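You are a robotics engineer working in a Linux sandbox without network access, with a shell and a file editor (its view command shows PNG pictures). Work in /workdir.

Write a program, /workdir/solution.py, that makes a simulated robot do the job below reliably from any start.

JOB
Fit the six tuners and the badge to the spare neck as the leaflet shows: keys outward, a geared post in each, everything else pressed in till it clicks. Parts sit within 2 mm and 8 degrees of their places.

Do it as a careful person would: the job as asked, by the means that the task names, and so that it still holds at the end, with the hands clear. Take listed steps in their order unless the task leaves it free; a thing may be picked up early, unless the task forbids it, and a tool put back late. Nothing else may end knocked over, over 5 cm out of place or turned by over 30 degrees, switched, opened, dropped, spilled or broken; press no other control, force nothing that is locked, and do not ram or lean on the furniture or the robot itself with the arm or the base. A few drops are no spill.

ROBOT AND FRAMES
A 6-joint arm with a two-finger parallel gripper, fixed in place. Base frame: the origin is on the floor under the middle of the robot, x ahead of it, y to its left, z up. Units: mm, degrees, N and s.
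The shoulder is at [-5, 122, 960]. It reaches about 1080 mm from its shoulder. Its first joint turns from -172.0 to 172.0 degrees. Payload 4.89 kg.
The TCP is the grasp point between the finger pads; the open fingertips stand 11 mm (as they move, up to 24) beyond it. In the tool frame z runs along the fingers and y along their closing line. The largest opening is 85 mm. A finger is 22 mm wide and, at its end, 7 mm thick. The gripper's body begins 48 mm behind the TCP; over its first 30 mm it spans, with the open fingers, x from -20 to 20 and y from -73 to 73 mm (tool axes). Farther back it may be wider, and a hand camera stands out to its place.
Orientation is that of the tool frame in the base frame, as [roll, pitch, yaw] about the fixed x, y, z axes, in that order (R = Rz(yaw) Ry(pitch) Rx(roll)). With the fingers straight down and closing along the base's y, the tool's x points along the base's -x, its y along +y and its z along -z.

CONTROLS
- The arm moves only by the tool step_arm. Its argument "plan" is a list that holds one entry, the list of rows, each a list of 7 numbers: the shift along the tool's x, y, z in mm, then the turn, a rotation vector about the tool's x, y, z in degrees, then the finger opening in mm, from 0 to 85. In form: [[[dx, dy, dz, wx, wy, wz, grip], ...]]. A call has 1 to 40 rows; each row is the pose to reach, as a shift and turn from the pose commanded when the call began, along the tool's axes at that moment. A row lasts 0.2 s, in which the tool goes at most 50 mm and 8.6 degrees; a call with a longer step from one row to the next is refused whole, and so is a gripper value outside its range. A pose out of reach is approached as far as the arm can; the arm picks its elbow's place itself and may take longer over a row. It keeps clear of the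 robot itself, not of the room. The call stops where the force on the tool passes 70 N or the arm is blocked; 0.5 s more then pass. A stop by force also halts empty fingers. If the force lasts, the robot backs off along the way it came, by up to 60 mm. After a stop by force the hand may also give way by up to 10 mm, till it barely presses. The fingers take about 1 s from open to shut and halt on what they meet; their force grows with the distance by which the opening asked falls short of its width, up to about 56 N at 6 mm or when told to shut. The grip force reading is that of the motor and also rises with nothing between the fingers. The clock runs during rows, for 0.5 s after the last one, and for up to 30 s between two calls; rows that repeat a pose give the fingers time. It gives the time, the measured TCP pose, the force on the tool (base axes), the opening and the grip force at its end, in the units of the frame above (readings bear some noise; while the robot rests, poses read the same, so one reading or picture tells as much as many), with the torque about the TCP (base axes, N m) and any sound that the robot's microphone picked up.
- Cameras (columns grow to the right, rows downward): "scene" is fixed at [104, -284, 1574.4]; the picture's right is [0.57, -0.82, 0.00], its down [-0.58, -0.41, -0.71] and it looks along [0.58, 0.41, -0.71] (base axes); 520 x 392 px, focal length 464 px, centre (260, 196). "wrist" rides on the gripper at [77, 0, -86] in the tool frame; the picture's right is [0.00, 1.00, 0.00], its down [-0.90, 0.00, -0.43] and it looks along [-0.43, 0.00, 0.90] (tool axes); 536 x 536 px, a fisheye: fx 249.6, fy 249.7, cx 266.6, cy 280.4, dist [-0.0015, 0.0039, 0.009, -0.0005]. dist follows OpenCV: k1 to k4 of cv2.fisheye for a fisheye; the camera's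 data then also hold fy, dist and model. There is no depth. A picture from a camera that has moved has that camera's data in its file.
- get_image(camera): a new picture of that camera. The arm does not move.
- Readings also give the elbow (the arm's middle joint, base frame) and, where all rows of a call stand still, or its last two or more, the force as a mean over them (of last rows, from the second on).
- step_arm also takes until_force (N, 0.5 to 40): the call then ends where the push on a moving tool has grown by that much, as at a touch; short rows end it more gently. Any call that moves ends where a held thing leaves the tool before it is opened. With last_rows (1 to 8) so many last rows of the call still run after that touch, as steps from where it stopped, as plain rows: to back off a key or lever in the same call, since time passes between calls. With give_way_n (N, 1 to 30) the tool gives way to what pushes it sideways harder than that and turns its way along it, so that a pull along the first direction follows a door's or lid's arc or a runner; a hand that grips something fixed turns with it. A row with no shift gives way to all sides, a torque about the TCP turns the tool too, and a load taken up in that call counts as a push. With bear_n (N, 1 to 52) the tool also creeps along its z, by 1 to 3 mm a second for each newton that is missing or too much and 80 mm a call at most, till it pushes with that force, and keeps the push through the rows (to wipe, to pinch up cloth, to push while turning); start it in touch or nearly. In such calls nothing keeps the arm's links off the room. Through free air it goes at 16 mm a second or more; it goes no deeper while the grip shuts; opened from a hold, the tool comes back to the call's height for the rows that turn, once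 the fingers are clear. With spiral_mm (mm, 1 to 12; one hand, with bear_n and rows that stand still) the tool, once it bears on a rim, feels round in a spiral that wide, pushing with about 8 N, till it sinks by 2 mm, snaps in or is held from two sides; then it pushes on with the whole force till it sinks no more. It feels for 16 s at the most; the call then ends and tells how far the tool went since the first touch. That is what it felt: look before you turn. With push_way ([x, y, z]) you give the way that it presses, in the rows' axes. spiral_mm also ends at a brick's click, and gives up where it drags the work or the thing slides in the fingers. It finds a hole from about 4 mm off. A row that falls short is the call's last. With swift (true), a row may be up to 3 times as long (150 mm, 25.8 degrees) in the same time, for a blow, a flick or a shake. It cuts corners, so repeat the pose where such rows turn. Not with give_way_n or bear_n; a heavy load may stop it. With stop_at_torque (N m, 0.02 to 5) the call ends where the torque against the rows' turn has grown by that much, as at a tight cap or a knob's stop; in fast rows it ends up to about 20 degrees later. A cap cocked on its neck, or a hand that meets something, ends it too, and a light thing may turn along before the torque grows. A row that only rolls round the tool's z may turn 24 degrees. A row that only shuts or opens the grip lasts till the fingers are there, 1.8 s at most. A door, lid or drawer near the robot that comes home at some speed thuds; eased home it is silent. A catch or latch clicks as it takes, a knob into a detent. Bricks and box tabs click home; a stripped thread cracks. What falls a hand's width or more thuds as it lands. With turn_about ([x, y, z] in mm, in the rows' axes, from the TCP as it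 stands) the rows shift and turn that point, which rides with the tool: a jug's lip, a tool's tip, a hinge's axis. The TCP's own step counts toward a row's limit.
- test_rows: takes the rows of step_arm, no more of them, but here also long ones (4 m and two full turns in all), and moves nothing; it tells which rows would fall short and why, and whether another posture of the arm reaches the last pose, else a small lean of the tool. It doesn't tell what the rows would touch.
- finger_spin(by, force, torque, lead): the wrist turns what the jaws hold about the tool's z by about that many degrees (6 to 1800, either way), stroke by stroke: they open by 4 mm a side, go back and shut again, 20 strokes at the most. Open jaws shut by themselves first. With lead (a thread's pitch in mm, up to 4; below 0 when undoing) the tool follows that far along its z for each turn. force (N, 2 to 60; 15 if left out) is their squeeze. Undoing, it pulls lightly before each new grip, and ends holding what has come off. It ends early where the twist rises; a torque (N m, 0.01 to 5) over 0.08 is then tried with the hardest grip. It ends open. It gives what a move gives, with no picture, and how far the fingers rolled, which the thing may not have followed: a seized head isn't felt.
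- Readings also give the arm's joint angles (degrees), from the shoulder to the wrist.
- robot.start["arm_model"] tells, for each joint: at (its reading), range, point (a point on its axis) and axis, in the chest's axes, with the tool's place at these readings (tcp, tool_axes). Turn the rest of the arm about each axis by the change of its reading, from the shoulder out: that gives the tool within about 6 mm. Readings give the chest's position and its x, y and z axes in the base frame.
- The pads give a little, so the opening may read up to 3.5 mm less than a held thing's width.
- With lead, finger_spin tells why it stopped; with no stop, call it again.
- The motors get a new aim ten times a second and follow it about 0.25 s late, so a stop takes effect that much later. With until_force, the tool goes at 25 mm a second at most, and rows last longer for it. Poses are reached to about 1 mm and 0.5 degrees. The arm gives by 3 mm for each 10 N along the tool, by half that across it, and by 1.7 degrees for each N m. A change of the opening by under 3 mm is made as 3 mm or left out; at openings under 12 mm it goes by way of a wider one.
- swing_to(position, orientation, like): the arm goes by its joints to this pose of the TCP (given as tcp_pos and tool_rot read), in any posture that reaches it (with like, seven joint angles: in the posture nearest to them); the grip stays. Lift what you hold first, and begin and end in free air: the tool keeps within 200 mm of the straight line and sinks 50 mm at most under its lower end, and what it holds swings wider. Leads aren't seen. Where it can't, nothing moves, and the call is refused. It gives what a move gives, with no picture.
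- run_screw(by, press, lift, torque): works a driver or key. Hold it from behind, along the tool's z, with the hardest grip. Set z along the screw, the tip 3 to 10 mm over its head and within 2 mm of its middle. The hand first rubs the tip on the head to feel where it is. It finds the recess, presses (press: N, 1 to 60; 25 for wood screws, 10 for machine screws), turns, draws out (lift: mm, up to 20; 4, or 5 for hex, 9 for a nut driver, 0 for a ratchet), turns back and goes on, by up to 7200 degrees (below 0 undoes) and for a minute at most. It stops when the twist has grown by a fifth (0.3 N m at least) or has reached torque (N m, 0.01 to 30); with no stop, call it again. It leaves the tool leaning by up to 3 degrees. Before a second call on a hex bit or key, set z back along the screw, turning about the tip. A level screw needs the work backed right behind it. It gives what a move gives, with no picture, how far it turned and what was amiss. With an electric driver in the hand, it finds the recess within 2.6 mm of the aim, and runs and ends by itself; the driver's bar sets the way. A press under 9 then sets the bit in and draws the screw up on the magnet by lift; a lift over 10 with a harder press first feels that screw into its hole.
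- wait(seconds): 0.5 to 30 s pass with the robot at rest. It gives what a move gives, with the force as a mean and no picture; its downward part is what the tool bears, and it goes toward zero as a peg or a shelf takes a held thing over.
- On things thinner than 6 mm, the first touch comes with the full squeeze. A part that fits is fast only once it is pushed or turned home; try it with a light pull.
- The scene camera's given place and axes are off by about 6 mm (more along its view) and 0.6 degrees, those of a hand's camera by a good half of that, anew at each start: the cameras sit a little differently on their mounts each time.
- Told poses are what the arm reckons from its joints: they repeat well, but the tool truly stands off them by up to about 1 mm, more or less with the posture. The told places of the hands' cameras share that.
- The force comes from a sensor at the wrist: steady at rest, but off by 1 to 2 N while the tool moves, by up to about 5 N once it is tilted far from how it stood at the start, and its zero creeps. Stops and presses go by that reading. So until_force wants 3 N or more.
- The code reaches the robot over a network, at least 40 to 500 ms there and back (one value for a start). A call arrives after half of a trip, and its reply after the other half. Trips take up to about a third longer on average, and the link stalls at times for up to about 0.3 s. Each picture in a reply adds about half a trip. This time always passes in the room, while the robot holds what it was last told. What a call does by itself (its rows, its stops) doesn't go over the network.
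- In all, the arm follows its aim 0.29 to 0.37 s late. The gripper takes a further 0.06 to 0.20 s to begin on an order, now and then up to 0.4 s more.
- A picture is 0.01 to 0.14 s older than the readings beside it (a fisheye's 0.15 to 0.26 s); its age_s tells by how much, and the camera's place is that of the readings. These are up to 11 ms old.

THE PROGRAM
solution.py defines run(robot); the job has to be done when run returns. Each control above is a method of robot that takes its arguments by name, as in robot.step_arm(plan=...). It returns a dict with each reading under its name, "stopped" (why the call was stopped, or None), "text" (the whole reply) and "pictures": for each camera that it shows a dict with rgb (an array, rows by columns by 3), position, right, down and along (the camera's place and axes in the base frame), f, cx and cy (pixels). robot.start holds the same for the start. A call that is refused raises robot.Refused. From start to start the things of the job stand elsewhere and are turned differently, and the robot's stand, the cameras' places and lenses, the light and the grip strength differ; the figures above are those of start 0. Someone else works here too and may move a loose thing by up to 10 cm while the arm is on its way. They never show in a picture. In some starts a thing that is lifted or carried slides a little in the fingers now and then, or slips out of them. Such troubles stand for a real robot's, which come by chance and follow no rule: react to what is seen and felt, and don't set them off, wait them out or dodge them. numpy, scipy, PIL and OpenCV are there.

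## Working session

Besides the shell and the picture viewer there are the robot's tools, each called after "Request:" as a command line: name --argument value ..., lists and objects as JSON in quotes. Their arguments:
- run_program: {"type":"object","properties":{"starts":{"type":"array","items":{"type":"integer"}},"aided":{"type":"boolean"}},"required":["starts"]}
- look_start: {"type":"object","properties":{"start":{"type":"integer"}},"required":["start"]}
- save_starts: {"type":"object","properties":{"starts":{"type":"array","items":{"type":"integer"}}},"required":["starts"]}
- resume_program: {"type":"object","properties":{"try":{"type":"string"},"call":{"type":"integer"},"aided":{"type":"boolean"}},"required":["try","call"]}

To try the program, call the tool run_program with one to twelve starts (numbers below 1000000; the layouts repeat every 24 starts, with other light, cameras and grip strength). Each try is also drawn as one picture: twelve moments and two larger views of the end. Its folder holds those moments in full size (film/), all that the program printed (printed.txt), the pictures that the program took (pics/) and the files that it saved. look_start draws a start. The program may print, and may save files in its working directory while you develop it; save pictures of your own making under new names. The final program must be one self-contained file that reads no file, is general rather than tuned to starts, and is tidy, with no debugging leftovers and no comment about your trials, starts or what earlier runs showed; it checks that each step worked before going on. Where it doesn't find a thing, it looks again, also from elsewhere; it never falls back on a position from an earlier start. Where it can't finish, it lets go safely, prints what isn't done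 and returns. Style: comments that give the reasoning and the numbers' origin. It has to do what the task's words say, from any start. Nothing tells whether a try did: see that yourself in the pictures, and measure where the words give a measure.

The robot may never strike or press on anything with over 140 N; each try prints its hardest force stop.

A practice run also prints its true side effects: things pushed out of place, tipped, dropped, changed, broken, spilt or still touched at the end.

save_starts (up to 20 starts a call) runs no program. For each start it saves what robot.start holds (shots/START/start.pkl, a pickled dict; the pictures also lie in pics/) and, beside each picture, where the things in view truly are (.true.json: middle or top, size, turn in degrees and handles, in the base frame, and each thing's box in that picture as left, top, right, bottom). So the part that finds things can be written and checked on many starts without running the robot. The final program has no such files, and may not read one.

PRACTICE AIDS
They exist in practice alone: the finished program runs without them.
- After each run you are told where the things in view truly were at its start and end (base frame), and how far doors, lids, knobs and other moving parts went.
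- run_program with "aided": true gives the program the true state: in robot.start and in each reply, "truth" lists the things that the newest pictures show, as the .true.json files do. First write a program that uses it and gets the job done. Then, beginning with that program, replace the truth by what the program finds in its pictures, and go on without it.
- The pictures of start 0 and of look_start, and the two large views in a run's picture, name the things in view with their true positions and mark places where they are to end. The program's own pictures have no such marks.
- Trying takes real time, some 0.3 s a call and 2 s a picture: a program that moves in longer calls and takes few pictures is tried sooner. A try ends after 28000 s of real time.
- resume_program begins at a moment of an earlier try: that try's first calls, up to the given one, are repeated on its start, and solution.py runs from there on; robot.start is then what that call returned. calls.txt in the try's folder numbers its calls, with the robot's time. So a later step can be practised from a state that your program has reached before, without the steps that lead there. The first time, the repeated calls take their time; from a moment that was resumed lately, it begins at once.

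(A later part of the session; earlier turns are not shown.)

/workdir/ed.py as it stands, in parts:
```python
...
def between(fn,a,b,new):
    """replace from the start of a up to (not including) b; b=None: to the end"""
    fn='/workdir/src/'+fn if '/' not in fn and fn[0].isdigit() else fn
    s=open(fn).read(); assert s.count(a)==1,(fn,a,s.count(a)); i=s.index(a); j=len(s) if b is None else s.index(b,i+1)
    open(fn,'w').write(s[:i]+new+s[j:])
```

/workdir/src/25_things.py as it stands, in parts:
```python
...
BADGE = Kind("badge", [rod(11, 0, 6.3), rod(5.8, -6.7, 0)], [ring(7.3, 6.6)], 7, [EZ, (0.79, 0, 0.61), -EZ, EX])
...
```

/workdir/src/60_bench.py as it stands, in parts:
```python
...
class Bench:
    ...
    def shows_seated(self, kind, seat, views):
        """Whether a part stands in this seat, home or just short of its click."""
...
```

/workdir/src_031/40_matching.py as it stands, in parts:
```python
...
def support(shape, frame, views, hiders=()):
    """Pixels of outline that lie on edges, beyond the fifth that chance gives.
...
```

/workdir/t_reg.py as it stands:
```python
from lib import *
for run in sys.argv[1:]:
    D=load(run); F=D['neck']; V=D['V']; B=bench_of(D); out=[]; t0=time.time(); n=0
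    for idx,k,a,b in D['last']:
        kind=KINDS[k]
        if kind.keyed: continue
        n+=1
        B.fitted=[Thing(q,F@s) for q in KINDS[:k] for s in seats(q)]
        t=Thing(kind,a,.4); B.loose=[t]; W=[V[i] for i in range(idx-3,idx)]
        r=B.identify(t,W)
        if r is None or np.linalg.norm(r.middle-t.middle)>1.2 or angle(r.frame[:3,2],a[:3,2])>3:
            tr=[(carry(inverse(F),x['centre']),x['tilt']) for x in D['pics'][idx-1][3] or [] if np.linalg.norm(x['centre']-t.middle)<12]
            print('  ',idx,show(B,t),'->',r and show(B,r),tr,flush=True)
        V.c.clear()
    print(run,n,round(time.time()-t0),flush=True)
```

View /workdir/v/a.png

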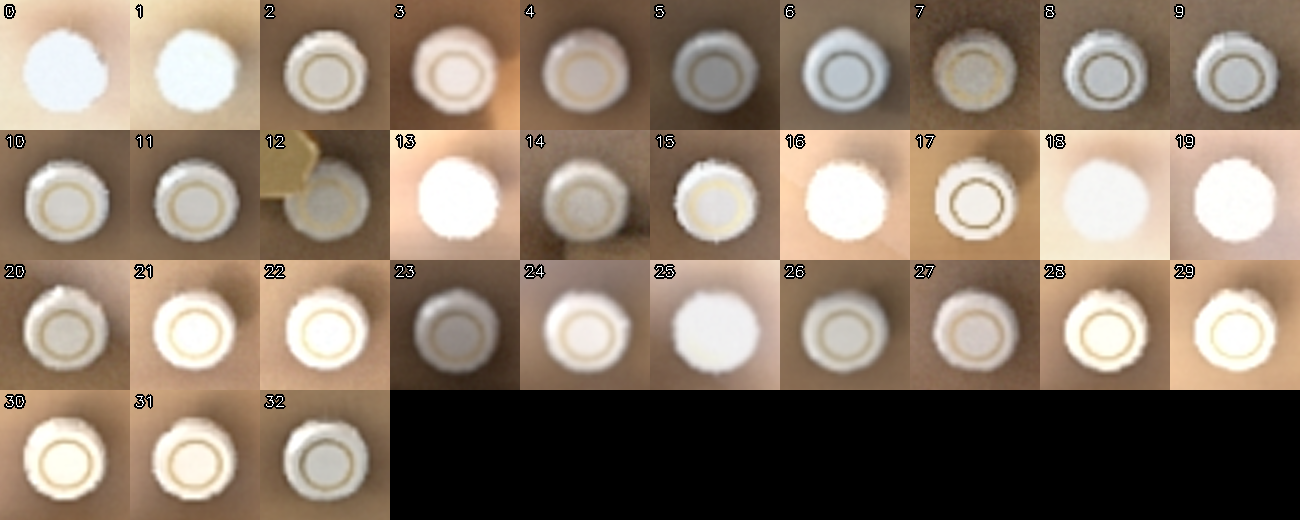

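```bash
cd /workdir; export OMP_NUM_THREADS=1 OPENBLAS_NUM_THREADS=1; cat > e23.py <<'E'
from ed import *
between('60_bench.py',"        # A disc that is free to tilt always fits a little better.","    def shows_seated(",'''
        def merit(one):
            # A disc that is free to tilt always fits a little better, and the badge's ring passes for its stem's end.
            suspect = one.askew or kind is BADGE and one.frame[2, 2] < -0.9
            return support(one.shape, one.frame, views, hiders) * (0.85 if suspect else 1)

        return max(found, key=merit, default=None)

''')
E
python e23.py; awk 'length>120{print FILENAME": "FNR}' src/*.py; (timeout 570 python t_reg.py 035_start217 034_start217 031_start217 030_start208 031_start212 > /tmp/a.txt 2>&1 &) ; cat t_p.py | head -40; timeout 500 python t_p.py 1 4 9 ; cat /tmp/a.txt
```

```text
# play the job's planning through on the detected layouts, without the robot
from lib import *
import resource
def settle(kind,f):
    levers=kind.surface.mean(0)-kind.hull; u=u0=f[2,:3]
    if kind.keyed and angle(kind.ups[:8],u).min()<9: u=kind.ups[angle(kind.ups[:8],u).argmin()]
    else:
      for _ in range(600):
        h=levers@u; w=np.exp((h-h.max())/.1); u=unit(u-.002*w@levers/w.sum())
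    R=f[:3,:3]@swing(u,u0); m=carry(f,kind.middle); return pose(m-R@kind.middle,R)
def det(s):
    F,fx,L=pickle.load(open(f'/workdir/det/{s}.pkl','rb')); B=Bench(F)
    B.fixtures={list(B.USUAL)[k]:Thing(list(B.USUAL)[k],f) for k,f in fx}; B.loose=[Thing(KINDS[k],f,c) for k,f,c in L]; B.admit([])
    return job_of(s,B)
def play(s,only=None):
    J=det(s); B=J.bench; Pl=J.planner; out=[]; T0=time.time()
    def bring(x,seat,detour):
        t0=time.time(); k=x.shape
        p,a=J.plan(x,seat,detour); b=a if a.cost<p.cost else p
        o=show(B,x).replace(' tuner','')+f" {'fit' if b is p else 'aside' if b.width else 'DRAG'}(%.0f w%d t%.0f/%.0f%s)"%(b.cost,b.width,angle(b.pick[:3,2],-EZ),angle((b.target@inverse(x.frame)@b.pick)[:3,2],-EZ),' SLIM' if Pl.slim else '')
        B.loose.remove(x)
        if b is p: B.fitted.append(Thing(k,seat))
        else:
            y=Thing(k,b.target,x.score)
            if b.width:
                if B.in_socket(y): y=Thing(k,shifted(b.target,-6*EZ),x.score)
                else: o+=' rel%.0f h%.0f'%(angle(b.target[:3,2],EZ),Pl.height(b.target,k)); g=settle(k,b.target); y=Thing(k,shifted(g,-EZ*Pl.height(g,k)),x.score)
            B.loose.append(y); o+=f'->{B.local(y.middle).round()[:2]} {angle(y.frame[:3,2],EZ):.0f}'
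        if (b is not p and not (k is POST and b.cost<9)) or b.cost>16 or time.time()-t0>15: out.append('   '+o+' %.0fs'%(time.time()-t0))
    def persist(step,done,tries):
        for a in range(min(tries,6)):
            try:
                if done(): return True
                step(a)
            except Setback as e: out.append('   SETBACK '+str(e))
        return done()
    def inspect(x): B.tried.append(x.middle); return x
    J.bring,J.persist,J.inspect,J.survey,J.finish=bring,persist,inspect,lambda *a:None,lambda *a:False
    try:
        J.clear_head(); out.append('   --cleared')
1 106s 240 MB
   --cleared
4 139s 247 MB
   --cleared
9 140s 252 MB
   --cleared
   <bass [-51.9 108.1   8.2] tilt 48 key -19 s0.53> aside(28 w28 t21/14) rel30 h0->[-138.  396.] 14 8s
   28 <cap [-3.6 -1.  60.4] tilt 60 key -98 s0.40> -> <cap [21.5  1.  61.7] tilt 23 key -154 s0.36> [(array([-2.9, -1.2, 60.4]), 59)]
   37 <badge [-217.4 -175.4    7. ] tilt 180 key 90 s0.40> -> <badge [-217.2 -176.2    6.1] tilt 0 key 90 s0.59> [(array([-218. , -176.1,    7.4]), 0)]
   41 <badge [-217.5 -175.4    6.9] tilt 180 key 90 s0.40> -> <badge [-217.4 -176.2    6. ] tilt 0 key 90 s0.51> [(array([-218. , -176.1,    7.4]), 0)]
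035_start217 5 8
034_start217 6 8
   166 <cap [-10.9 -62.4  53.4] tilt 0 key 90 s0.40> -> <cap [-11.2 -62.6  56.8] tilt 26 key -119 s0.71> [(array([-10.9, -63.2,  57.4]), 25)]
   170 <cap [-10.9 -62.4  53.7] tilt 0 key 90 s0.40> -> <cap [-11.1 -62.6  57.1] tilt 26 key -137 s0.65> [(array([-10.9, -63.2,  57.4]), 25)]
   194 <cap [-140.1 -259.    15.1] tilt 0 key 90 s0.40> -> None []
   208 <cap [-140.  -258.8   15.1] tilt 0 key 90 s0.40> -> None []
   219 <cap [-139.3 -260.1   15. ] tilt 0 key 90 s0.40> -> <cap [-136.2 -259.2   14.8] tilt 0 key 90 s0.24> []
031_start217 18 34
030_start208 14 24
   270 <badge [-85.1 -84.6   6.8] tilt 180 key 90 s0.40> -> <badge [-85.  -85.6   6. ] tilt 0 key 90 s0.55> []
031_start212 16 26
```

```bash
cd /workdir; pgrep -af python | head; awk 'length>120{print FILENAME": "FNR}' src/*.py; grep -n "def merit" -A6 src/60_bench.py; rm -rf src_036; cp -r src src_036; cat src/*.py dev.py > solution.py; python -c "import ast;ast.parse(open('solution.py').read())"; df -h /workdir | tail -1; du -sh runs
```

```text
255:        def merit(one):
256-            # A disc that is free to tilt always fits a little better, and the badge's ring passes for its stem's end.
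257-            suspect = one.askew or kind is BADGE and one.frame[2, 2] < -0.9
258-            return support(one.shape, one.frame, views, hiders) * (0.85 if suspect else 1)
259-
260-        return max(found, key=merit, default=None)
261-
/dev/vda        252G  6.4G   75G   8% /
4.8G	runs
```

Request:
run_program --starts '[219,220,221,222,223,224,225,226,227,229,230,233]' --aided true

```text
start 219: the program ran to its end; ended at 1558 s after 585 calls; force stops 0; side effects: none; picture: runs/036_start219/film.png
truly, at the start (base frame, mm): geared post middle [576.0, -129.0, 762.0], turned 172.0 degrees; geared post middle [745.0, 6.0, 762.0], turned -168.0 degrees; geared post middle [911.0, 131.0, 762.0], turned -141.0 degrees; geared post middle [817.0, -179.0, 762.0], turned 87.0 degrees; geared post middle [1002.0, -91.0, 762.0], turned 109.0 degrees; geared post middle [602.0, 13.0, 762.0], turned -176.0 degrees; treble tuner middle [677.0, 472.0, 762.0], turned -90.0 degrees; treble tuner middle [752.0, 47.0, 752.0], turned -59.0 degrees; treble tuner middle [677.0, 222.0, 762.0], turned -90.0 degrees; bass tuner middle [582.0, 334.0, 750.0], turned 7.0 degrees; bass tuner middle [759.0, 406.0, 752.0], turned 28.0 degrees; bass tuner middle [590.0, 126.0, 750.0], turned -31.0 degrees; tuner cap middle [673.0, -98.0, 763.0], turned -88.0 degrees; tuner cap middle [716.0, -97.0, 763.0], turned -88.0 degrees; tuner cap middle [759.0, -95.0, 763.0], turned -88.0 degrees; tuner cap middle [802.0, -93.0, 763.0], turned -88.0 degrees
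truly, at the end (base frame, mm): treble tuner middle [854.0, 147.0, 792.0], turned -90.0 degrees; treble tuner middle [854.0, 103.0, 792.0], turned -90.0 degrees; treble tuner middle [854.0, 190.0, 792.0], turned -92.0 degrees; bass tuner middle [776.0, 146.0, 792.0], turned -88.0 degrees; bass tuner middle [776.0, 190.0, 792.0], turned -89.0 degrees; bass tuner middle [776.0, 102.0, 792.0], turned -89.0 degrees; tuner cap middle [793.0, 150.0, 803.0], turned -118.0 degrees; tuner cap middle [793.0, 194.0, 803.0], turned -103.0 degrees; tuner cap middle [793.0, 106.0, 803.0], turned -149.0 degrees; tuner cap middle [837.0, 194.0, 803.0], turned -118.0 degrees; tuner cap middle [837.0, 150.0, 803.0], turned -119.0 degrees; tuner cap middle [837.0, 106.0, 803.0], turned -87.0 degrees; pearl badge middle [815.0, 67.0, 789.0], turned -133.0 degrees; badge holder middle [660.0, 90.0, 747.0], turned -90.0 degrees; gear holder middle [779.0, -70.0, 760.0], turned -88.0 degrees; tuner holder middle [660.0, 350.0, 750.0], turned -90.0 degrees
All parts are fitted.

start 220: the program ran to its end; ended at 2258 s after 824 calls; force stops 0; side effects: none; picture: runs/036_start220/film.png
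truly, at the start (base frame, mm): geared post middle [508.0, -6.0, 762.0], turned -66.0 degrees; geared post middle [557.0, 136.0, 762.0], turned 82.0 degrees; geared post middle [715.0, 155.0, 762.0], turned -82.0 degrees; geared post middle [826.0, 301.0, 762.0], turned -29.0 degrees; geared post middle [851.0, 145.0, 762.0], turned -150.0 degrees; treble tuner middle [629.0, 522.0, 762.0], turned -94.0 degrees; treble tuner middle [620.0, 372.0, 762.0], turned -94.0 degrees; treble tuner middle [614.0, 272.0, 762.0], turned -94.0 degrees; bass tuner middle [592.0, 474.0, 762.0], turned -94.0 degrees; bass tuner middle [667.0, 636.0, 752.0], turned 161.0 degrees; bass tuner middle [691.0, 260.0, 752.0], turned 168.0 degrees; tuner cap middle [566.0, -15.0, 763.0], turned -94.0 degrees; tuner cap middle [608.0, -18.0, 763.0], turned -94.0 degrees; tuner cap middle [651.0, -22.0, 763.0], turned -94.0 degrees; tuner cap middle [694.0, -25.0, 763.0], turned -94.0 degrees; tuner cap middle [737.0, -28.0, 763.0], turned -94.0 degrees
truly, at the end (base frame, mm): treble tuner middle [804.0, 153.0, 792.0], turned -88.0 degrees; treble tuner middle [804.0, 196.0, 792.0], turned -91.0 degrees; treble tuner middle [804.0, 240.0, 792.0], turned -91.0 degrees; bass tuner middle [726.0, 240.0, 792.0], turned -90.0 degrees; bass tuner middle [726.0, 196.0, 792.0], turned -89.0 degrees; bass tuner middle [726.0, 152.0, 792.0], turned -88.0 degrees; tuner cap middle [787.0, 156.0, 803.0], turned -114.0 degrees; tuner cap middle [787.0, 200.0, 803.0], turned -93.0 degrees; tuner cap middle [743.0, 200.0, 803.0], turned -106.0 degrees; tuner cap middle [787.0, 244.0, 803.0], turned -117.0 degrees; tuner cap middle [743.0, 156.0, 803.0], turned -124.0 degrees; tuner cap middle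 [743.0, 244.0, 803.0], turned -105.0 degrees; pearl badge middle [765.0, 117.0, 789.0], turned 126.0 degrees; badge holder middle [610.0, 139.0, 747.0], turned -92.0 degrees; gear holder middle [675.0, 1.0, 760.0], turned -94.0 degrees; leaflet middle [994.0, 256.0, 873.0], turned -93.0 degrees
Setback: the bass tuner is not in its seat.
Setback: there is no post where one was expected.
Setback: the post is not in the fingers as it should be.
Setback: the post is not in the fingers as it should be.
Setback: the post is no longer where it was.
Setback: there is no post where one was expected.
Setback: there is no post where one was expected.
Setback: the post is not in the fingers as it should be.
Setback: the post is not in the fingers as it should be.
Setback: the post is not in the fingers as it should be.
Setback: there is no post where one was expected.
All parts are fitted.

start 221: the program ran to its end; ended at 1495 s after 531 calls; force stops 0; side effects: none; picture: runs/036_start221/film.png
truly, at the start (base frame, mm): geared post middle [760.0, 116.0, 762.0], turned 110.0 degrees; geared post middle [513.0, 190.0, 762.0], turned 80.0 degrees; geared post middle [461.0, 183.0, 762.0], turned 177.0 degrees; geared post middle [771.0, 1.0, 762.0], turned -77.0 degrees; geared post middle [604.0, 286.0, 762.0], turned 34.0 degrees; geared post middle [758.0, 76.0, 762.0], turned -178.0 degrees; treble tuner middle [528.0, 497.0, 762.0], turned -89.0 degrees; treble tuner middle [583.0, 113.0, 752.0], turned -146.0 degrees; treble tuner middle [428.0, 435.0, 750.0], turned 11.0 degrees; bass tuner middle [737.0, 575.0, 750.0], turned 154.0 degrees; bass tuner middle [547.0, 672.0, 750.0], turned -85.0 degrees; bass tuner middle [497.0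, 296.0, 762.0], turned -89.0 degrees; tuner cap middle [503.0, -27.0, 763.0], turned -90.0 degrees; tuner cap middle [546.0, -27.0, 763.0], turned -90.0 degrees; tuner cap middle [589.0, -27.0, 763.0], turned -90.0 degrees; tuner cap middle [632.0, -27.0, 763.0], turned -90.0 degrees
truly, at the end (base frame, mm): treble tuner middle [704.0, 153.0, 792.0], turned -90.0 degrees; treble tuner middle [704.0, 240.0, 792.0], turned -92.0 degrees; treble tuner middle [704.0, 196.0, 792.0], turned -92.0 degrees; bass tuner middle [626.0, 153.0, 792.0], turned -90.0 degrees; bass tuner middle [626.0, 241.0, 792.0], turned -90.0 degrees; bass tuner middle [626.0, 197.0, 792.0], turned -90.0 degrees; tuner cap middle [643.0, 156.0, 803.0], turned -121.0 degrees; tuner cap middle [643.0, 244.0, 803.0], turned -105.0 degrees; tuner cap middle [687.0, 244.0, 803.0], turned -120.0 degrees; tuner cap middle [687.0, 200.0, 803.0], turned -120.0 degrees; tuner cap middle [643.0, 200.0, 803.0], turned -104.0 degrees; tuner cap middle [687.0, 156.0, 803.0], turned -45.0 degrees; pearl badge middle [665.0, 117.0, 789.0], turned 115.0 degrees; badge holder middle [510.0, 140.0, 747.0], turned -90.0 degrees; gear holder middle [610.0, -3.0, 760.0], turned -90.0 degrees; tuner holder middle [513.0, 375.0, 750.0], turned -89.0 degrees
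All parts are fitted.

start 222: the program ran to its end; ended at 2057 s after 688 calls; force stops 0; side effects: none; picture: runs/036_start222/film.png
truly, at the start (base frame, mm): geared post middle [705.0, 171.0, 762.0], turned -39.0 degrees; geared post middle [663.0, 266.0, 762.0], turned -92.0 degrees; geared post middle [829.0, 311.0, 762.0], turned 176.0 degrees; geared post middle [585.0, 254.0, 762.0], turned -68.0 degrees; geared post middle [546.0, 122.0, 762.0], turned 172.0 degrees; geared post middle [898.0, 86.0, 762.0], turned 42.0 degrees; treble tuner middle [587.0, 706.0, 752.0], turned 68.0 degrees; treble tuner middle [703.0, 373.0, 752.0], turned 84.0 degrees; treble tuner middle [547.0, 190.0, 750.0], turned -38.0 degrees; bass tuner middle [593.0, 522.0, 762.0], turned -90.0 degrees; bass tuner middle [715.0, 531.0, 752.0], turned -12.0 degrees; bass tuner middle [702.0, 460.0, 752.0], turned -159.0 degrees; tuner cap middle [558.0, 20.0, 763.0], turned -90.0 degrees; tuner cap middle [601.0, 20.0, 763.0], turned -90.0 degrees; tuner cap middle [644.0, 20.0, 763.0], turned -90.0 degrees; tuner cap middle [687.0, 20.0, 763.0], turned -90.0 degrees
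truly, at the end (base frame, mm): treble tuner middle [804.0, 290.0, 792.0], turned -92.0 degrees; treble tuner middle [804.0, 247.0, 792.0], turned -89.0 degrees; treble tuner middle [804.0, 202.0, 792.0], turned -92.0 degrees; bass tuner middle [726.0, 203.0, 792.0], turned -90.0 degrees; bass tuner middle [726.0, 291.0, 792.0], turned -91.0 degrees; bass tuner middle [726.0, 247.0, 792.0], turned -90.0 degrees; tuner cap middle [787.0, 250.0, 803.0], turned -105.0 degrees; tuner cap middle [743.0, 206.0, 803.0], turned -105.0 degrees; tuner cap middle [787.0, 294.0, 803.0], turned -105.0 degrees; tuner cap middle [787.0, 206.0, 803.0], turned -105.0 degrees; tuner cap middle [743.0, 294.0, 803.0], turned -120.0 degrees; tuner cap middle [743.0, 250.0, 803.0], turned -76.0 degrees; pearl badge middle [765.0, 167.0, 789.0], turned -166.0 degrees; badge holder middle [610.0, 190.0, 747.0], turned -90.0 degrees; gear holder middle [665.0, 44.0, 760.0], turned -90.0 degrees; tuner holder middle [610.0, 450.0, 750.0], turned -90.0 degrees
Setback: the treble tuner is not in the fingers as it should be.
Setback: the treble tuner is not in the fingers as it should be.
Setback: the badge is no longer where it was.
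Setback: there is no badge where one was expected.
All parts are fitted.

start 223: the program ran to its end; ended at 1705 s after 598 calls; force stops 0; side effects: none; picture: runs/036_start223/film.png
truly, at the start (base frame, mm): geared post middle [600.0, 251.0, 762.0], turned 172.0 degrees; geared post middle [662.0, 242.0, 762.0], turned -122.0 degrees; geared post middle [955.0, 412.0, 762.0], turned 99.0 degrees; geared post middle [824.0, 446.0, 762.0], turned 133.0 degrees; geared post middle [828.0, 189.0, 762.0], turned 145.0 degrees; geared post middle [522.0, 226.0, 762.0], turned -178.0 degrees; treble tuner middle [721.0, 461.0, 752.0], turned 10.0 degrees; treble tuner middle [522.0, 326.0, 750.0], turned -10.0 degrees; treble tuner middle [674.0, 199.0, 752.0], turned 121.0 degrees; bass tuner middle [703.0, 592.0, 750.0], turned -14.0 degrees; bass tuner middle [593.0, 472.0, 762.0], turned -90.0 degrees; bass tuner middle [593.0, 372.0, 762.0], turned -90.0 degrees; tuner cap middle [609.0, 17.0, 763.0], turned -91.0 degrees; tuner cap middle [652.0, 17.0, 763.0], turned -91.0 degrees; tuner cap middle [695.0, 16.0, 763.0], turned -91.0 degrees; tuner cap middle [738.0, 16.0, 763.0], turned -91.0 degrees
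truly, at the end (base frame, mm): treble tuner middle [804.0, 291.0, 792.0], turned -90.0 degrees; treble tuner middle [804.0, 246.0, 792.0], turned -91.0 degrees; treble tuner middle [804.0, 203.0, 792.0], turned -90.0 degrees; bass tuner middle [726.0, 202.0, 792.0], turned -90.0 degrees; bass tuner middle [726.0, 246.0, 792.0], turned -90.0 degrees; bass tuner middle [726.0, 290.0, 792.0], turned -89.0 degrees; tuner cap middle [787.0, 206.0, 803.0], turned -90.0 degrees; tuner cap middle [743.0, 294.0, 803.0], turned -120.0 degrees; tuner cap middle [743.0, 250.0, 803.0], turned -76.0 degrees; tuner cap middle [787.0, 250.0, 803.0], turned -105.0 degrees; tuner cap middle [787.0, 294.0, 803.0], turned -106.0 degrees; tuner cap middle [743.0, 206.0, 803.0], turned -120.0 degrees; pearl badge middle [765.0, 167.0, 789.0], turned -126.0 degrees; badge holder middle [610.0, 190.0, 747.0], turned -90.0 degrees; gear holder middle [715.0, 40.0, 760.0], turned -90.0 degrees; tuner holder middle [610.0, 450.0, 750.0], turned -90.0 degrees
Setback: the treble tuner is not in the fingers as it should be.
All parts are fitted.

start 224: the program ran to its end; ended at 1420 s after 540 calls; force stops 0; side effects: none; picture: runs/036_start224/film.png
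truly, at the start (base frame, mm): geared post middle [425.0, -321.0, 762.0], turned 132.0 degrees; geared post middle [535.0, -325.0, 762.0], turned 97.0 degrees; geared post middle [482.0, -592.0, 762.0], turned 4.0 degrees; geared post middle [494.0, -300.0, 762.0], turned -51.0 degrees; geared post middle [538.0, -443.0, 762.0], turned -171.0 degrees; geared post middle [429.0, -594.0, 762.0], turned 64.0 degrees; treble tuner middle [751.0, -106.0, 752.0], turned 77.0 degrees; treble tuner middle [676.0, -180.0, 749.0], turned -29.0 degrees; treble tuner middle [565.0, -180.0, 762.0], turned -135.0 degrees; bass tuner middle [793.0, -39.0, 750.0], turned -133.0 degrees; bass tuner middle [832.0, 72.0, 752.0], turned 91.0 degrees; bass tuner middle [608.0, -250.0, 750.0], turned -46.0 degrees; tuner cap middle [336.0, -374.0, 763.0], turned -135.0 degrees; tuner cap middle [367.0, -405.0, 763.0], turned -135.0 degrees; tuner cap middle [397.0, -435.0, 763.0], turned -135.0 degrees; tuner cap middle [428.0, -465.0, 763.0], turned -135.0 degrees
truly, at the end (base frame, mm): treble tuner middle [668.0, -327.0, 792.0], turned -135.0 degrees; treble tuner middle [606.0, -390.0, 792.0], turned -134.0 degrees; treble tuner middle [637.0, -359.0, 792.0], turned -135.0 degrees; bass tuner middle [582.0, -304.0, 792.0], turned -134.0 degrees; bass tuner middle [613.0, -272.0, 792.0], turned -135.0 degrees; bass tuner middle [550.0, -335.0, 792.0], turned -134.0 degrees; tuner cap middle [596.0, -375.0, 803.0], turned -151.0 degrees; tuner cap middle [596.0, -313.0, 803.0], turned -165.0 degrees; tuner cap middle [565.0, -344.0, 803.0], turned 180.0 degrees; tuner cap middle [627.0, -344.0, 803.0], turned -149.0 degrees; tuner cap middle [658.0, -313.0, 803.0], turned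 -150.0 degrees; tuner cap middle [627.0, -282.0, 803.0], turned -150.0 degrees; pearl badge middle [553.0, -387.0, 789.0], turned 43.0 degrees; badge holder middle [460.0, -261.0, 747.0], turned -135.0 degrees; gear holder middle [430.0, -433.0, 760.0], turned -135.0 degrees; leaflet middle [775.0, -499.0, 873.0], turned -139.0 degrees
All parts are fitted.

start 225: the program ran to its end; ended at 1584 s after 556 calls; force stops 0; side effects: none; picture: runs/036_start225/film.png
truly, at the start (base frame, mm): geared post middle [577.0, -28.0, 762.0], turned -32.0 degrees; geared post middle [1045.0, -64.0, 762.0], turned -11.0 degrees; geared post middle [706.0, 95.0, 762.0], turned 162.0 degrees; geared post middle [996.0, -41.0, 762.0], turned -41.0 degrees; geared post middle [877.0, 185.0, 762.0], turned -96.0 degrees; geared post middle [757.0, -126.0, 762.0], turned -76.0 degrees; treble tuner middle [720.0, 620.0, 752.0], turned -105.0 degrees; treble tuner middle [742.0, 154.0, 752.0], turned -172.0 degrees; treble tuner middle [585.0, 63.0, 750.0], turned -147.0 degrees; bass tuner middle [752.0, 363.0, 752.0], turned 83.0 degrees; bass tuner middle [763.0, 258.0, 748.0], turned 54.0 degrees; bass tuner middle [620.0, 223.0, 762.0], turned -86.0 degrees; tuner cap middle [658.0, -51.0, 763.0], turned -88.0 degrees; tuner cap middle [701.0, -50.0, 763.0], turned -88.0 degrees; tuner cap middle [744.0, -48.0, 763.0], turned -88.0 degrees; tuner cap middle [787.0, -46.0, 763.0], turned -88.0 degrees
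truly, at the end (base frame, mm): treble tuner middle [854.0, 190.0, 792.0], turned -91.0 degrees; treble tuner middle [854.0, 103.0, 792.0], turned -90.0 degrees; treble tuner middle [854.0, 146.0, 792.0], turned -91.0 degrees; bass tuner middle [776.0, 191.0, 792.0], turned -91.0 degrees; bass tuner middle [776.0, 102.0, 792.0], turned -90.0 degrees; bass tuner middle [776.0, 147.0, 792.0], turned -90.0 degrees; tuner cap middle [793.0, 150.0, 803.0], turned -120.0 degrees; tuner cap middle [793.0, 106.0, 803.0], turned -150.0 degrees; tuner cap middle [793.0, 194.0, 803.0], turned -121.0 degrees; tuner cap middle [837.0, 194.0, 803.0], turned -120.0 degrees; tuner cap middle [837.0, 150.0, 803.0], turned -43.0 degrees; tuner cap middle [837.0, 106.0, 803.0], turned -119.0 degrees; pearl badge middle [815.0, 67.0, 789.0], turned -90.0 degrees; badge holder middle [660.0, 90.0, 747.0], turned -90.0 degrees; gear holder middle [764.0, -23.0, 760.0], turned -88.0 degrees; tuner holder middle [631.0, 303.0, 750.0], turned -86.0 degrees
All parts are fitted.

start 226: the program ran to its end; ended at 1561 s after 569 calls; force stops 0; side effects: none; picture: runs/036_start226/film.png
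truly, at the start (base frame, mm): geared post middle [610.0, 4.0, 762.0], turned 97.0 degrees; geared post middle [699.0, -14.0, 762.0], turned -24.0 degrees; geared post middle [592.0, 78.0, 762.0], turned 122.0 degrees; geared post middle [868.0, 143.0, 762.0], turned -74.0 degrees; geared post middle [713.0, 52.0, 762.0], turned 144.0 degrees; geared post middle [635.0, 115.0, 762.0], turned 146.0 degrees; treble tuner middle [565.0, 165.0, 752.0], turned -162.0 degrees; treble tuner middle [764.0, 298.0, 750.0], turned -69.0 degrees; treble tuner middle [571.0, 297.0, 750.0], turned 14.0 degrees; bass tuner middle [672.0, 545.0, 750.0], turned -16.0 degrees; bass tuner middle [753.0, 369.0, 752.0], turned -113.0 degrees; bass tuner middle [582.0, -67.0, 752.0], turned -109.0 degrees; tuner cap middle [662.0, -148.0, 763.0], turned -86.0 degrees; tuner cap middle [705.0, -145.0, 763.0], turned -86.0 degrees; tuner cap middle [748.0, -142.0, 763.0], turned -86.0 degrees; tuner cap middle [791.0, -139.0, 763.0], turned -86.0 degrees
truly, at the end (base frame, mm): treble tuner middle [854.0, 140.0, 792.0], turned -90.0 degrees; treble tuner middle [854.0, 52.0, 792.0], turned -92.0 degrees; treble tuner middle [854.0, 96.0, 792.0], turned -91.0 degrees; bass tuner middle [776.0, 140.0, 792.0], turned -89.0 degrees; bass tuner middle [776.0, 97.0, 792.0], turned -91.0 degrees; bass tuner middle [776.0, 52.0, 792.0], turned -89.0 degrees; tuner cap middle [793.0, 144.0, 803.0], turned -101.0 degrees; tuner cap middle [793.0, 100.0, 803.0], turned -147.0 degrees; tuner cap middle [837.0, 144.0, 803.0], turned -117.0 degrees; tuner cap middle [793.0, 56.0, 803.0], turned -102.0 degrees; tuner cap middle [837.0, 100.0, 803.0], turned -118.0 degrees; tuner cap middle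 [837.0, 56.0, 803.0], turned -59.0 degrees; pearl badge middle [815.0, 17.0, 789.0], turned 138.0 degrees; badge holder middle [660.0, 40.0, 747.0], turned -90.0 degrees; gear holder middle [767.0, -116.0, 760.0], turned -86.0 degrees; tuner holder middle [660.0, 300.0, 750.0], turned -90.0 degrees
All parts are fitted.

start 227: the program ran to its end; ended at 1422 s after 523 calls; force stops 0; side effects: none; picture: runs/036_start227/film.png
truly, at the start (base frame, mm): geared post middle [719.0, 149.0, 762.0], turned -101.0 degrees; geared post middle [584.0, 221.0, 762.0], turned -28.0 degrees; geared post middle [768.0, -48.0, 762.0], turned -168.0 degrees; geared post middle [731.0, 322.0, 762.0], turned -170.0 degrees; geared post middle [591.0, 174.0, 762.0], turned -162.0 degrees; geared post middle [414.0, 186.0, 762.0], turned -36.0 degrees; treble tuner middle [608.0, 612.0, 752.0], turned -69.0 degrees; treble tuner middle [527.0, 422.0, 762.0], turned -90.0 degrees; treble tuner middle [454.0, 255.0, 750.0], turned -2.0 degrees; bass tuner middle [504.0, 660.0, 750.0], turned -41.0 degrees; bass tuner middle [593.0, 480.0, 752.0], turned -125.0 degrees; bass tuner middle [493.0, 372.0, 762.0], turned -90.0 degrees; tuner cap middle [509.0, 5.0, 763.0], turned -87.0 degrees; tuner cap middle [552.0, 7.0, 763.0], turned -87.0 degrees; tuner cap middle [595.0, 9.0, 763.0], turned -87.0 degrees; tuner cap middle [638.0, 11.0, 763.0], turned -87.0 degrees
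truly, at the end (base frame, mm): treble tuner middle [704.0, 203.0, 792.0], turned -89.0 degrees; treble tuner middle [704.0, 247.0, 792.0], turned -89.0 degrees; treble tuner middle [704.0, 291.0, 792.0], turned -90.0 degrees; bass tuner middle [626.0, 290.0, 792.0], turned -89.0 degrees; bass tuner middle [626.0, 203.0, 792.0], turned -91.0 degrees; bass tuner middle [626.0, 247.0, 792.0], turned -90.0 degrees; tuner cap middle [643.0, 294.0, 803.0], turned -119.0 degrees; tuner cap middle [643.0, 250.0, 803.0], turned -149.0 degrees; tuner cap middle [687.0, 206.0, 803.0], turned -118.0 degrees; tuner cap middle [643.0, 206.0, 803.0], turned -105.0 degrees; tuner cap middle [687.0, 294.0, 803.0], turned -119.0 degrees; tuner cap middle [687.0, 250.0, 803.0], turned -42.0 degrees; pearl badge middle [665.0, 167.0, 789.0], turned -75.0 degrees; badge holder middle [510.0, 190.0, 747.0], turned -90.0 degrees; gear holder middle [615.0, 34.0, 760.0], turned -87.0 degrees; leaflet middle [882.0, 318.0, 873.0], turned -86.0 degrees
All parts are fitted.

start 229: the program ran to its end; ended at 1440 s after 529 calls; force stops 0; side effects: none; picture: runs/036_start229/film.png
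truly, at the start (base frame, mm): geared post middle [699.0, 529.0, 762.0], turned -69.0 degrees; geared post middle [656.0, 569.0, 762.0], turned 100.0 degrees; geared post middle [689.0, 384.0, 762.0], turned 30.0 degrees; geared post middle [454.0, 808.0, 762.0], turned 90.0 degrees; geared post middle [641.0, 376.0, 762.0], turned 63.0 degrees; geared post middle [385.0, 616.0, 762.0], turned 120.0 degrees; treble tuner middle [58.0, 838.0, 750.0], turned 143.0 degrees; treble tuner middle [270.0, 614.0, 762.0], turned -47.0 degrees; treble tuner middle [438.0, 733.0, 752.0], turned 3.0 degrees; bass tuner middle [177.0, 664.0, 762.0], turned -47.0 degrees; bass tuner middle [164.0, 839.0, 752.0], turned 129.0 degrees; bass tuner middle [249.0, 747.0, 752.0], turned -134.0 degrees; tuner cap middle [475.0, 339.0, 763.0], turned -47.0 degrees; tuner cap middle [506.0, 369.0, 763.0], turned -47.0 degrees; tuner cap middle [538.0, 398.0, 763.0], turned -47.0 degrees; tuner cap middle [569.0, 428.0, 763.0], turned -47.0 degrees
truly, at the end (base frame, mm): treble tuner middle [469.0, 668.0, 792.0], turned -46.0 degrees; treble tuner middle [500.0, 637.0, 792.0], turned -45.0 degrees; treble tuner middle [532.0, 605.0, 792.0], turned -45.0 degrees; bass tuner middle [476.0, 550.0, 792.0], turned -44.0 degrees; bass tuner middle [414.0, 613.0, 792.0], turned -46.0 degrees; bass tuner middle [445.0, 581.0, 792.0], turned -44.0 degrees; tuner cap middle [424.0, 627.0, 803.0], turned -76.0 degrees; tuner cap middle [455.0, 658.0, 803.0], turned -62.0 degrees; tuner cap middle [486.0, 565.0, 803.0], turned -77.0 degrees; tuner cap middle [455.0, 596.0, 803.0], turned -62.0 degrees; tuner cap middle [517.0, 596.0, 803.0], turned -62.0 degrees; tuner cap middle [486.0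, 627.0, 803.0], turned -46.0 degrees; pearl badge middle [529.0, 553.0, 789.0], turned 93.0 degrees; badge holder middle [403.0, 460.0, 747.0], turned -45.0 degrees; gear holder middle [536.0, 431.0, 760.0], turned -47.0 degrees; tuner holder middle [238.0, 623.0, 750.0], turned -47.0 degrees
Setback: the badge is no longer where it was.
Setback: there is no badge where one was expected.
All parts are fitted.

start 230: the program ran to its end; ended at 1348 s after 511 calls; force stops 0; side effects: none; picture: runs/036_start230/film.png
truly, at the start (base frame, mm): geared post middle [598.0, 124.0, 762.0], turned -173.0 degrees; geared post middle [818.0, -12.0, 762.0], turned -110.0 degrees; geared post middle [648.0, -11.0, 762.0], turned 100.0 degrees; geared post middle [512.0, -9.0, 762.0], turned 33.0 degrees; geared post middle [936.0, 106.0, 762.0], turned -148.0 degrees; geared post middle [533.0, -126.0, 762.0], turned 54.0 degrees; treble tuner middle [710.0, 433.0, 752.0], turned -80.0 degrees; treble tuner middle [530.0, 490.0, 750.0], turned 2.0 degrees; treble tuner middle [632.0, 180.0, 762.0], turned -90.0 degrees; bass tuner middle [612.0, 535.0, 752.0], turned -157.0 degrees; bass tuner middle [598.0, 330.0, 762.0], turned -90.0 degrees; bass tuner middle [704.0, 146.0, 750.0], turned 1.0 degrees; tuner cap middle [616.0, -115.0, 763.0], turned -90.0 degrees; tuner cap middle [659.0, -115.0, 763.0], turned -90.0 degrees; tuner cap middle [702.0, -116.0, 763.0], turned -90.0 degrees; tuner cap middle [745.0, -116.0, 763.0], turned -90.0 degrees
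truly, at the end (base frame, mm): treble tuner middle [804.0, 53.0, 792.0], turned -89.0 degrees; treble tuner middle [804.0, 96.0, 792.0], turned -91.0 degrees; treble tuner middle [804.0, 140.0, 792.0], turned -91.0 degrees; bass tuner middle [726.0, 96.0, 792.0], turned -89.0 degrees; bass tuner middle [726.0, 140.0, 792.0], turned -89.0 degrees; bass tuner middle [726.0, 52.0, 792.0], turned -88.0 degrees; tuner cap middle [787.0, 56.0, 803.0], turned -124.0 degrees; tuner cap middle [787.0, 144.0, 803.0], turned -106.0 degrees; tuner cap middle [743.0, 144.0, 803.0], turned -106.0 degrees; tuner cap middle [787.0, 100.0, 803.0], turned -106.0 degrees; tuner cap middle [743.0, 56.0, 803.0], turned -120.0 degrees; tuner cap middle [743.0, 100.0, 803.0], turned -107.0 degrees; pearl badge middle [765.0, 17.0, 789.0], turned -116.0 degrees; badge holder middle [610.0, 40.0, 747.0], turned -90.0 degrees; gear holder middle [723.0, -91.0, 760.0], turned -90.0 degrees; tuner holder middle [615.0, 309.0, 750.0], turned -90.0 degrees
All parts are fitted.

start 233: the program ran to its end; ended at 1929 s after 734 calls; force stops 0; side effects: none; picture: runs/036_start233/film.png
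truly, at the start (base frame, mm): geared post middle [570.0, 179.0, 762.0], turned -123.0 degrees; geared post middle [594.0, 299.0, 762.0], turned 59.0 degrees; geared post middle [714.0, 346.0, 762.0], turned 145.0 degrees; geared post middle [612.0, 192.0, 762.0], turned -6.0 degrees; geared post middle [535.0, 133.0, 762.0], turned -162.0 degrees; geared post middle [704.0, 245.0, 762.0], turned 85.0 degrees; treble tuner middle [697.0, 615.0, 752.0], turned -52.0 degrees; treble tuner middle [596.0, 473.0, 762.0], turned -86.0 degrees; treble tuner middle [604.0, 373.0, 762.0], turned -86.0 degrees; bass tuner middle [555.0, 570.0, 762.0], turned -86.0 degrees; bass tuner middle [653.0, 762.0, 752.0], turned -123.0 degrees; bass tuner middle [703.0, 490.0, 750.0], turned -92.0 degrees; tuner cap middle [592.0, 69.0, 763.0], turned -89.0 degrees; tuner cap middle [635.0, 70.0, 763.0], turned -89.0 degrees; tuner cap middle [678.0, 70.0, 763.0], turned -89.0 degrees; tuner cap middle [721.0, 71.0, 763.0], turned -89.0 degrees
truly, at the end (base frame, mm): treble tuner middle [804.0, 252.0, 792.0], turned -92.0 degrees; treble tuner middle [804.0, 297.0, 792.0], turned -90.0 degrees; treble tuner middle [804.0, 341.0, 792.0], turned -90.0 degrees; bass tuner middle [726.0, 341.0, 792.0], turned -90.0 degrees; bass tuner middle [726.0, 296.0, 792.0], turned -90.0 degrees; bass tuner middle [726.0, 252.0, 792.0], turned -89.0 degrees; tuner cap middle [787.0, 256.0, 803.0], turned -105.0 degrees; tuner cap middle [743.0, 256.0, 803.0], turned -119.0 degrees; tuner cap middle [743.0, 300.0, 803.0], turned -120.0 degrees; tuner cap middle [787.0, 300.0, 803.0], turned -120.0 degrees; tuner cap middle [787.0, 344.0, 803.0], turned -105.0 degrees; tuner cap middle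 [743.0, 344.0, 803.0], turned -119.0 degrees; pearl badge middle [765.0, 217.0, 789.0], turned 78.0 degrees; badge holder middle [610.0, 240.0, 747.0], turned -90.0 degrees; gear holder middle [699.0, 95.0, 760.0], turned -90.0 degrees; tuner holder middle [577.0, 500.0, 750.0], turned -86.0 degrees
Setback: the post is not in the fingers as it should be.
Setback: the post is not in the fingers as it should be.
Setback: the post is not in the fingers as it should be.
Setback: the post is no longer where it was.
Setback: there is no post where one was expected.
Setback: there is no post where one was expected.
Setback: the post is not in the fingers as it should be.
Setback: the post is not in the fingers as it should be.
All parts are fitted.
```

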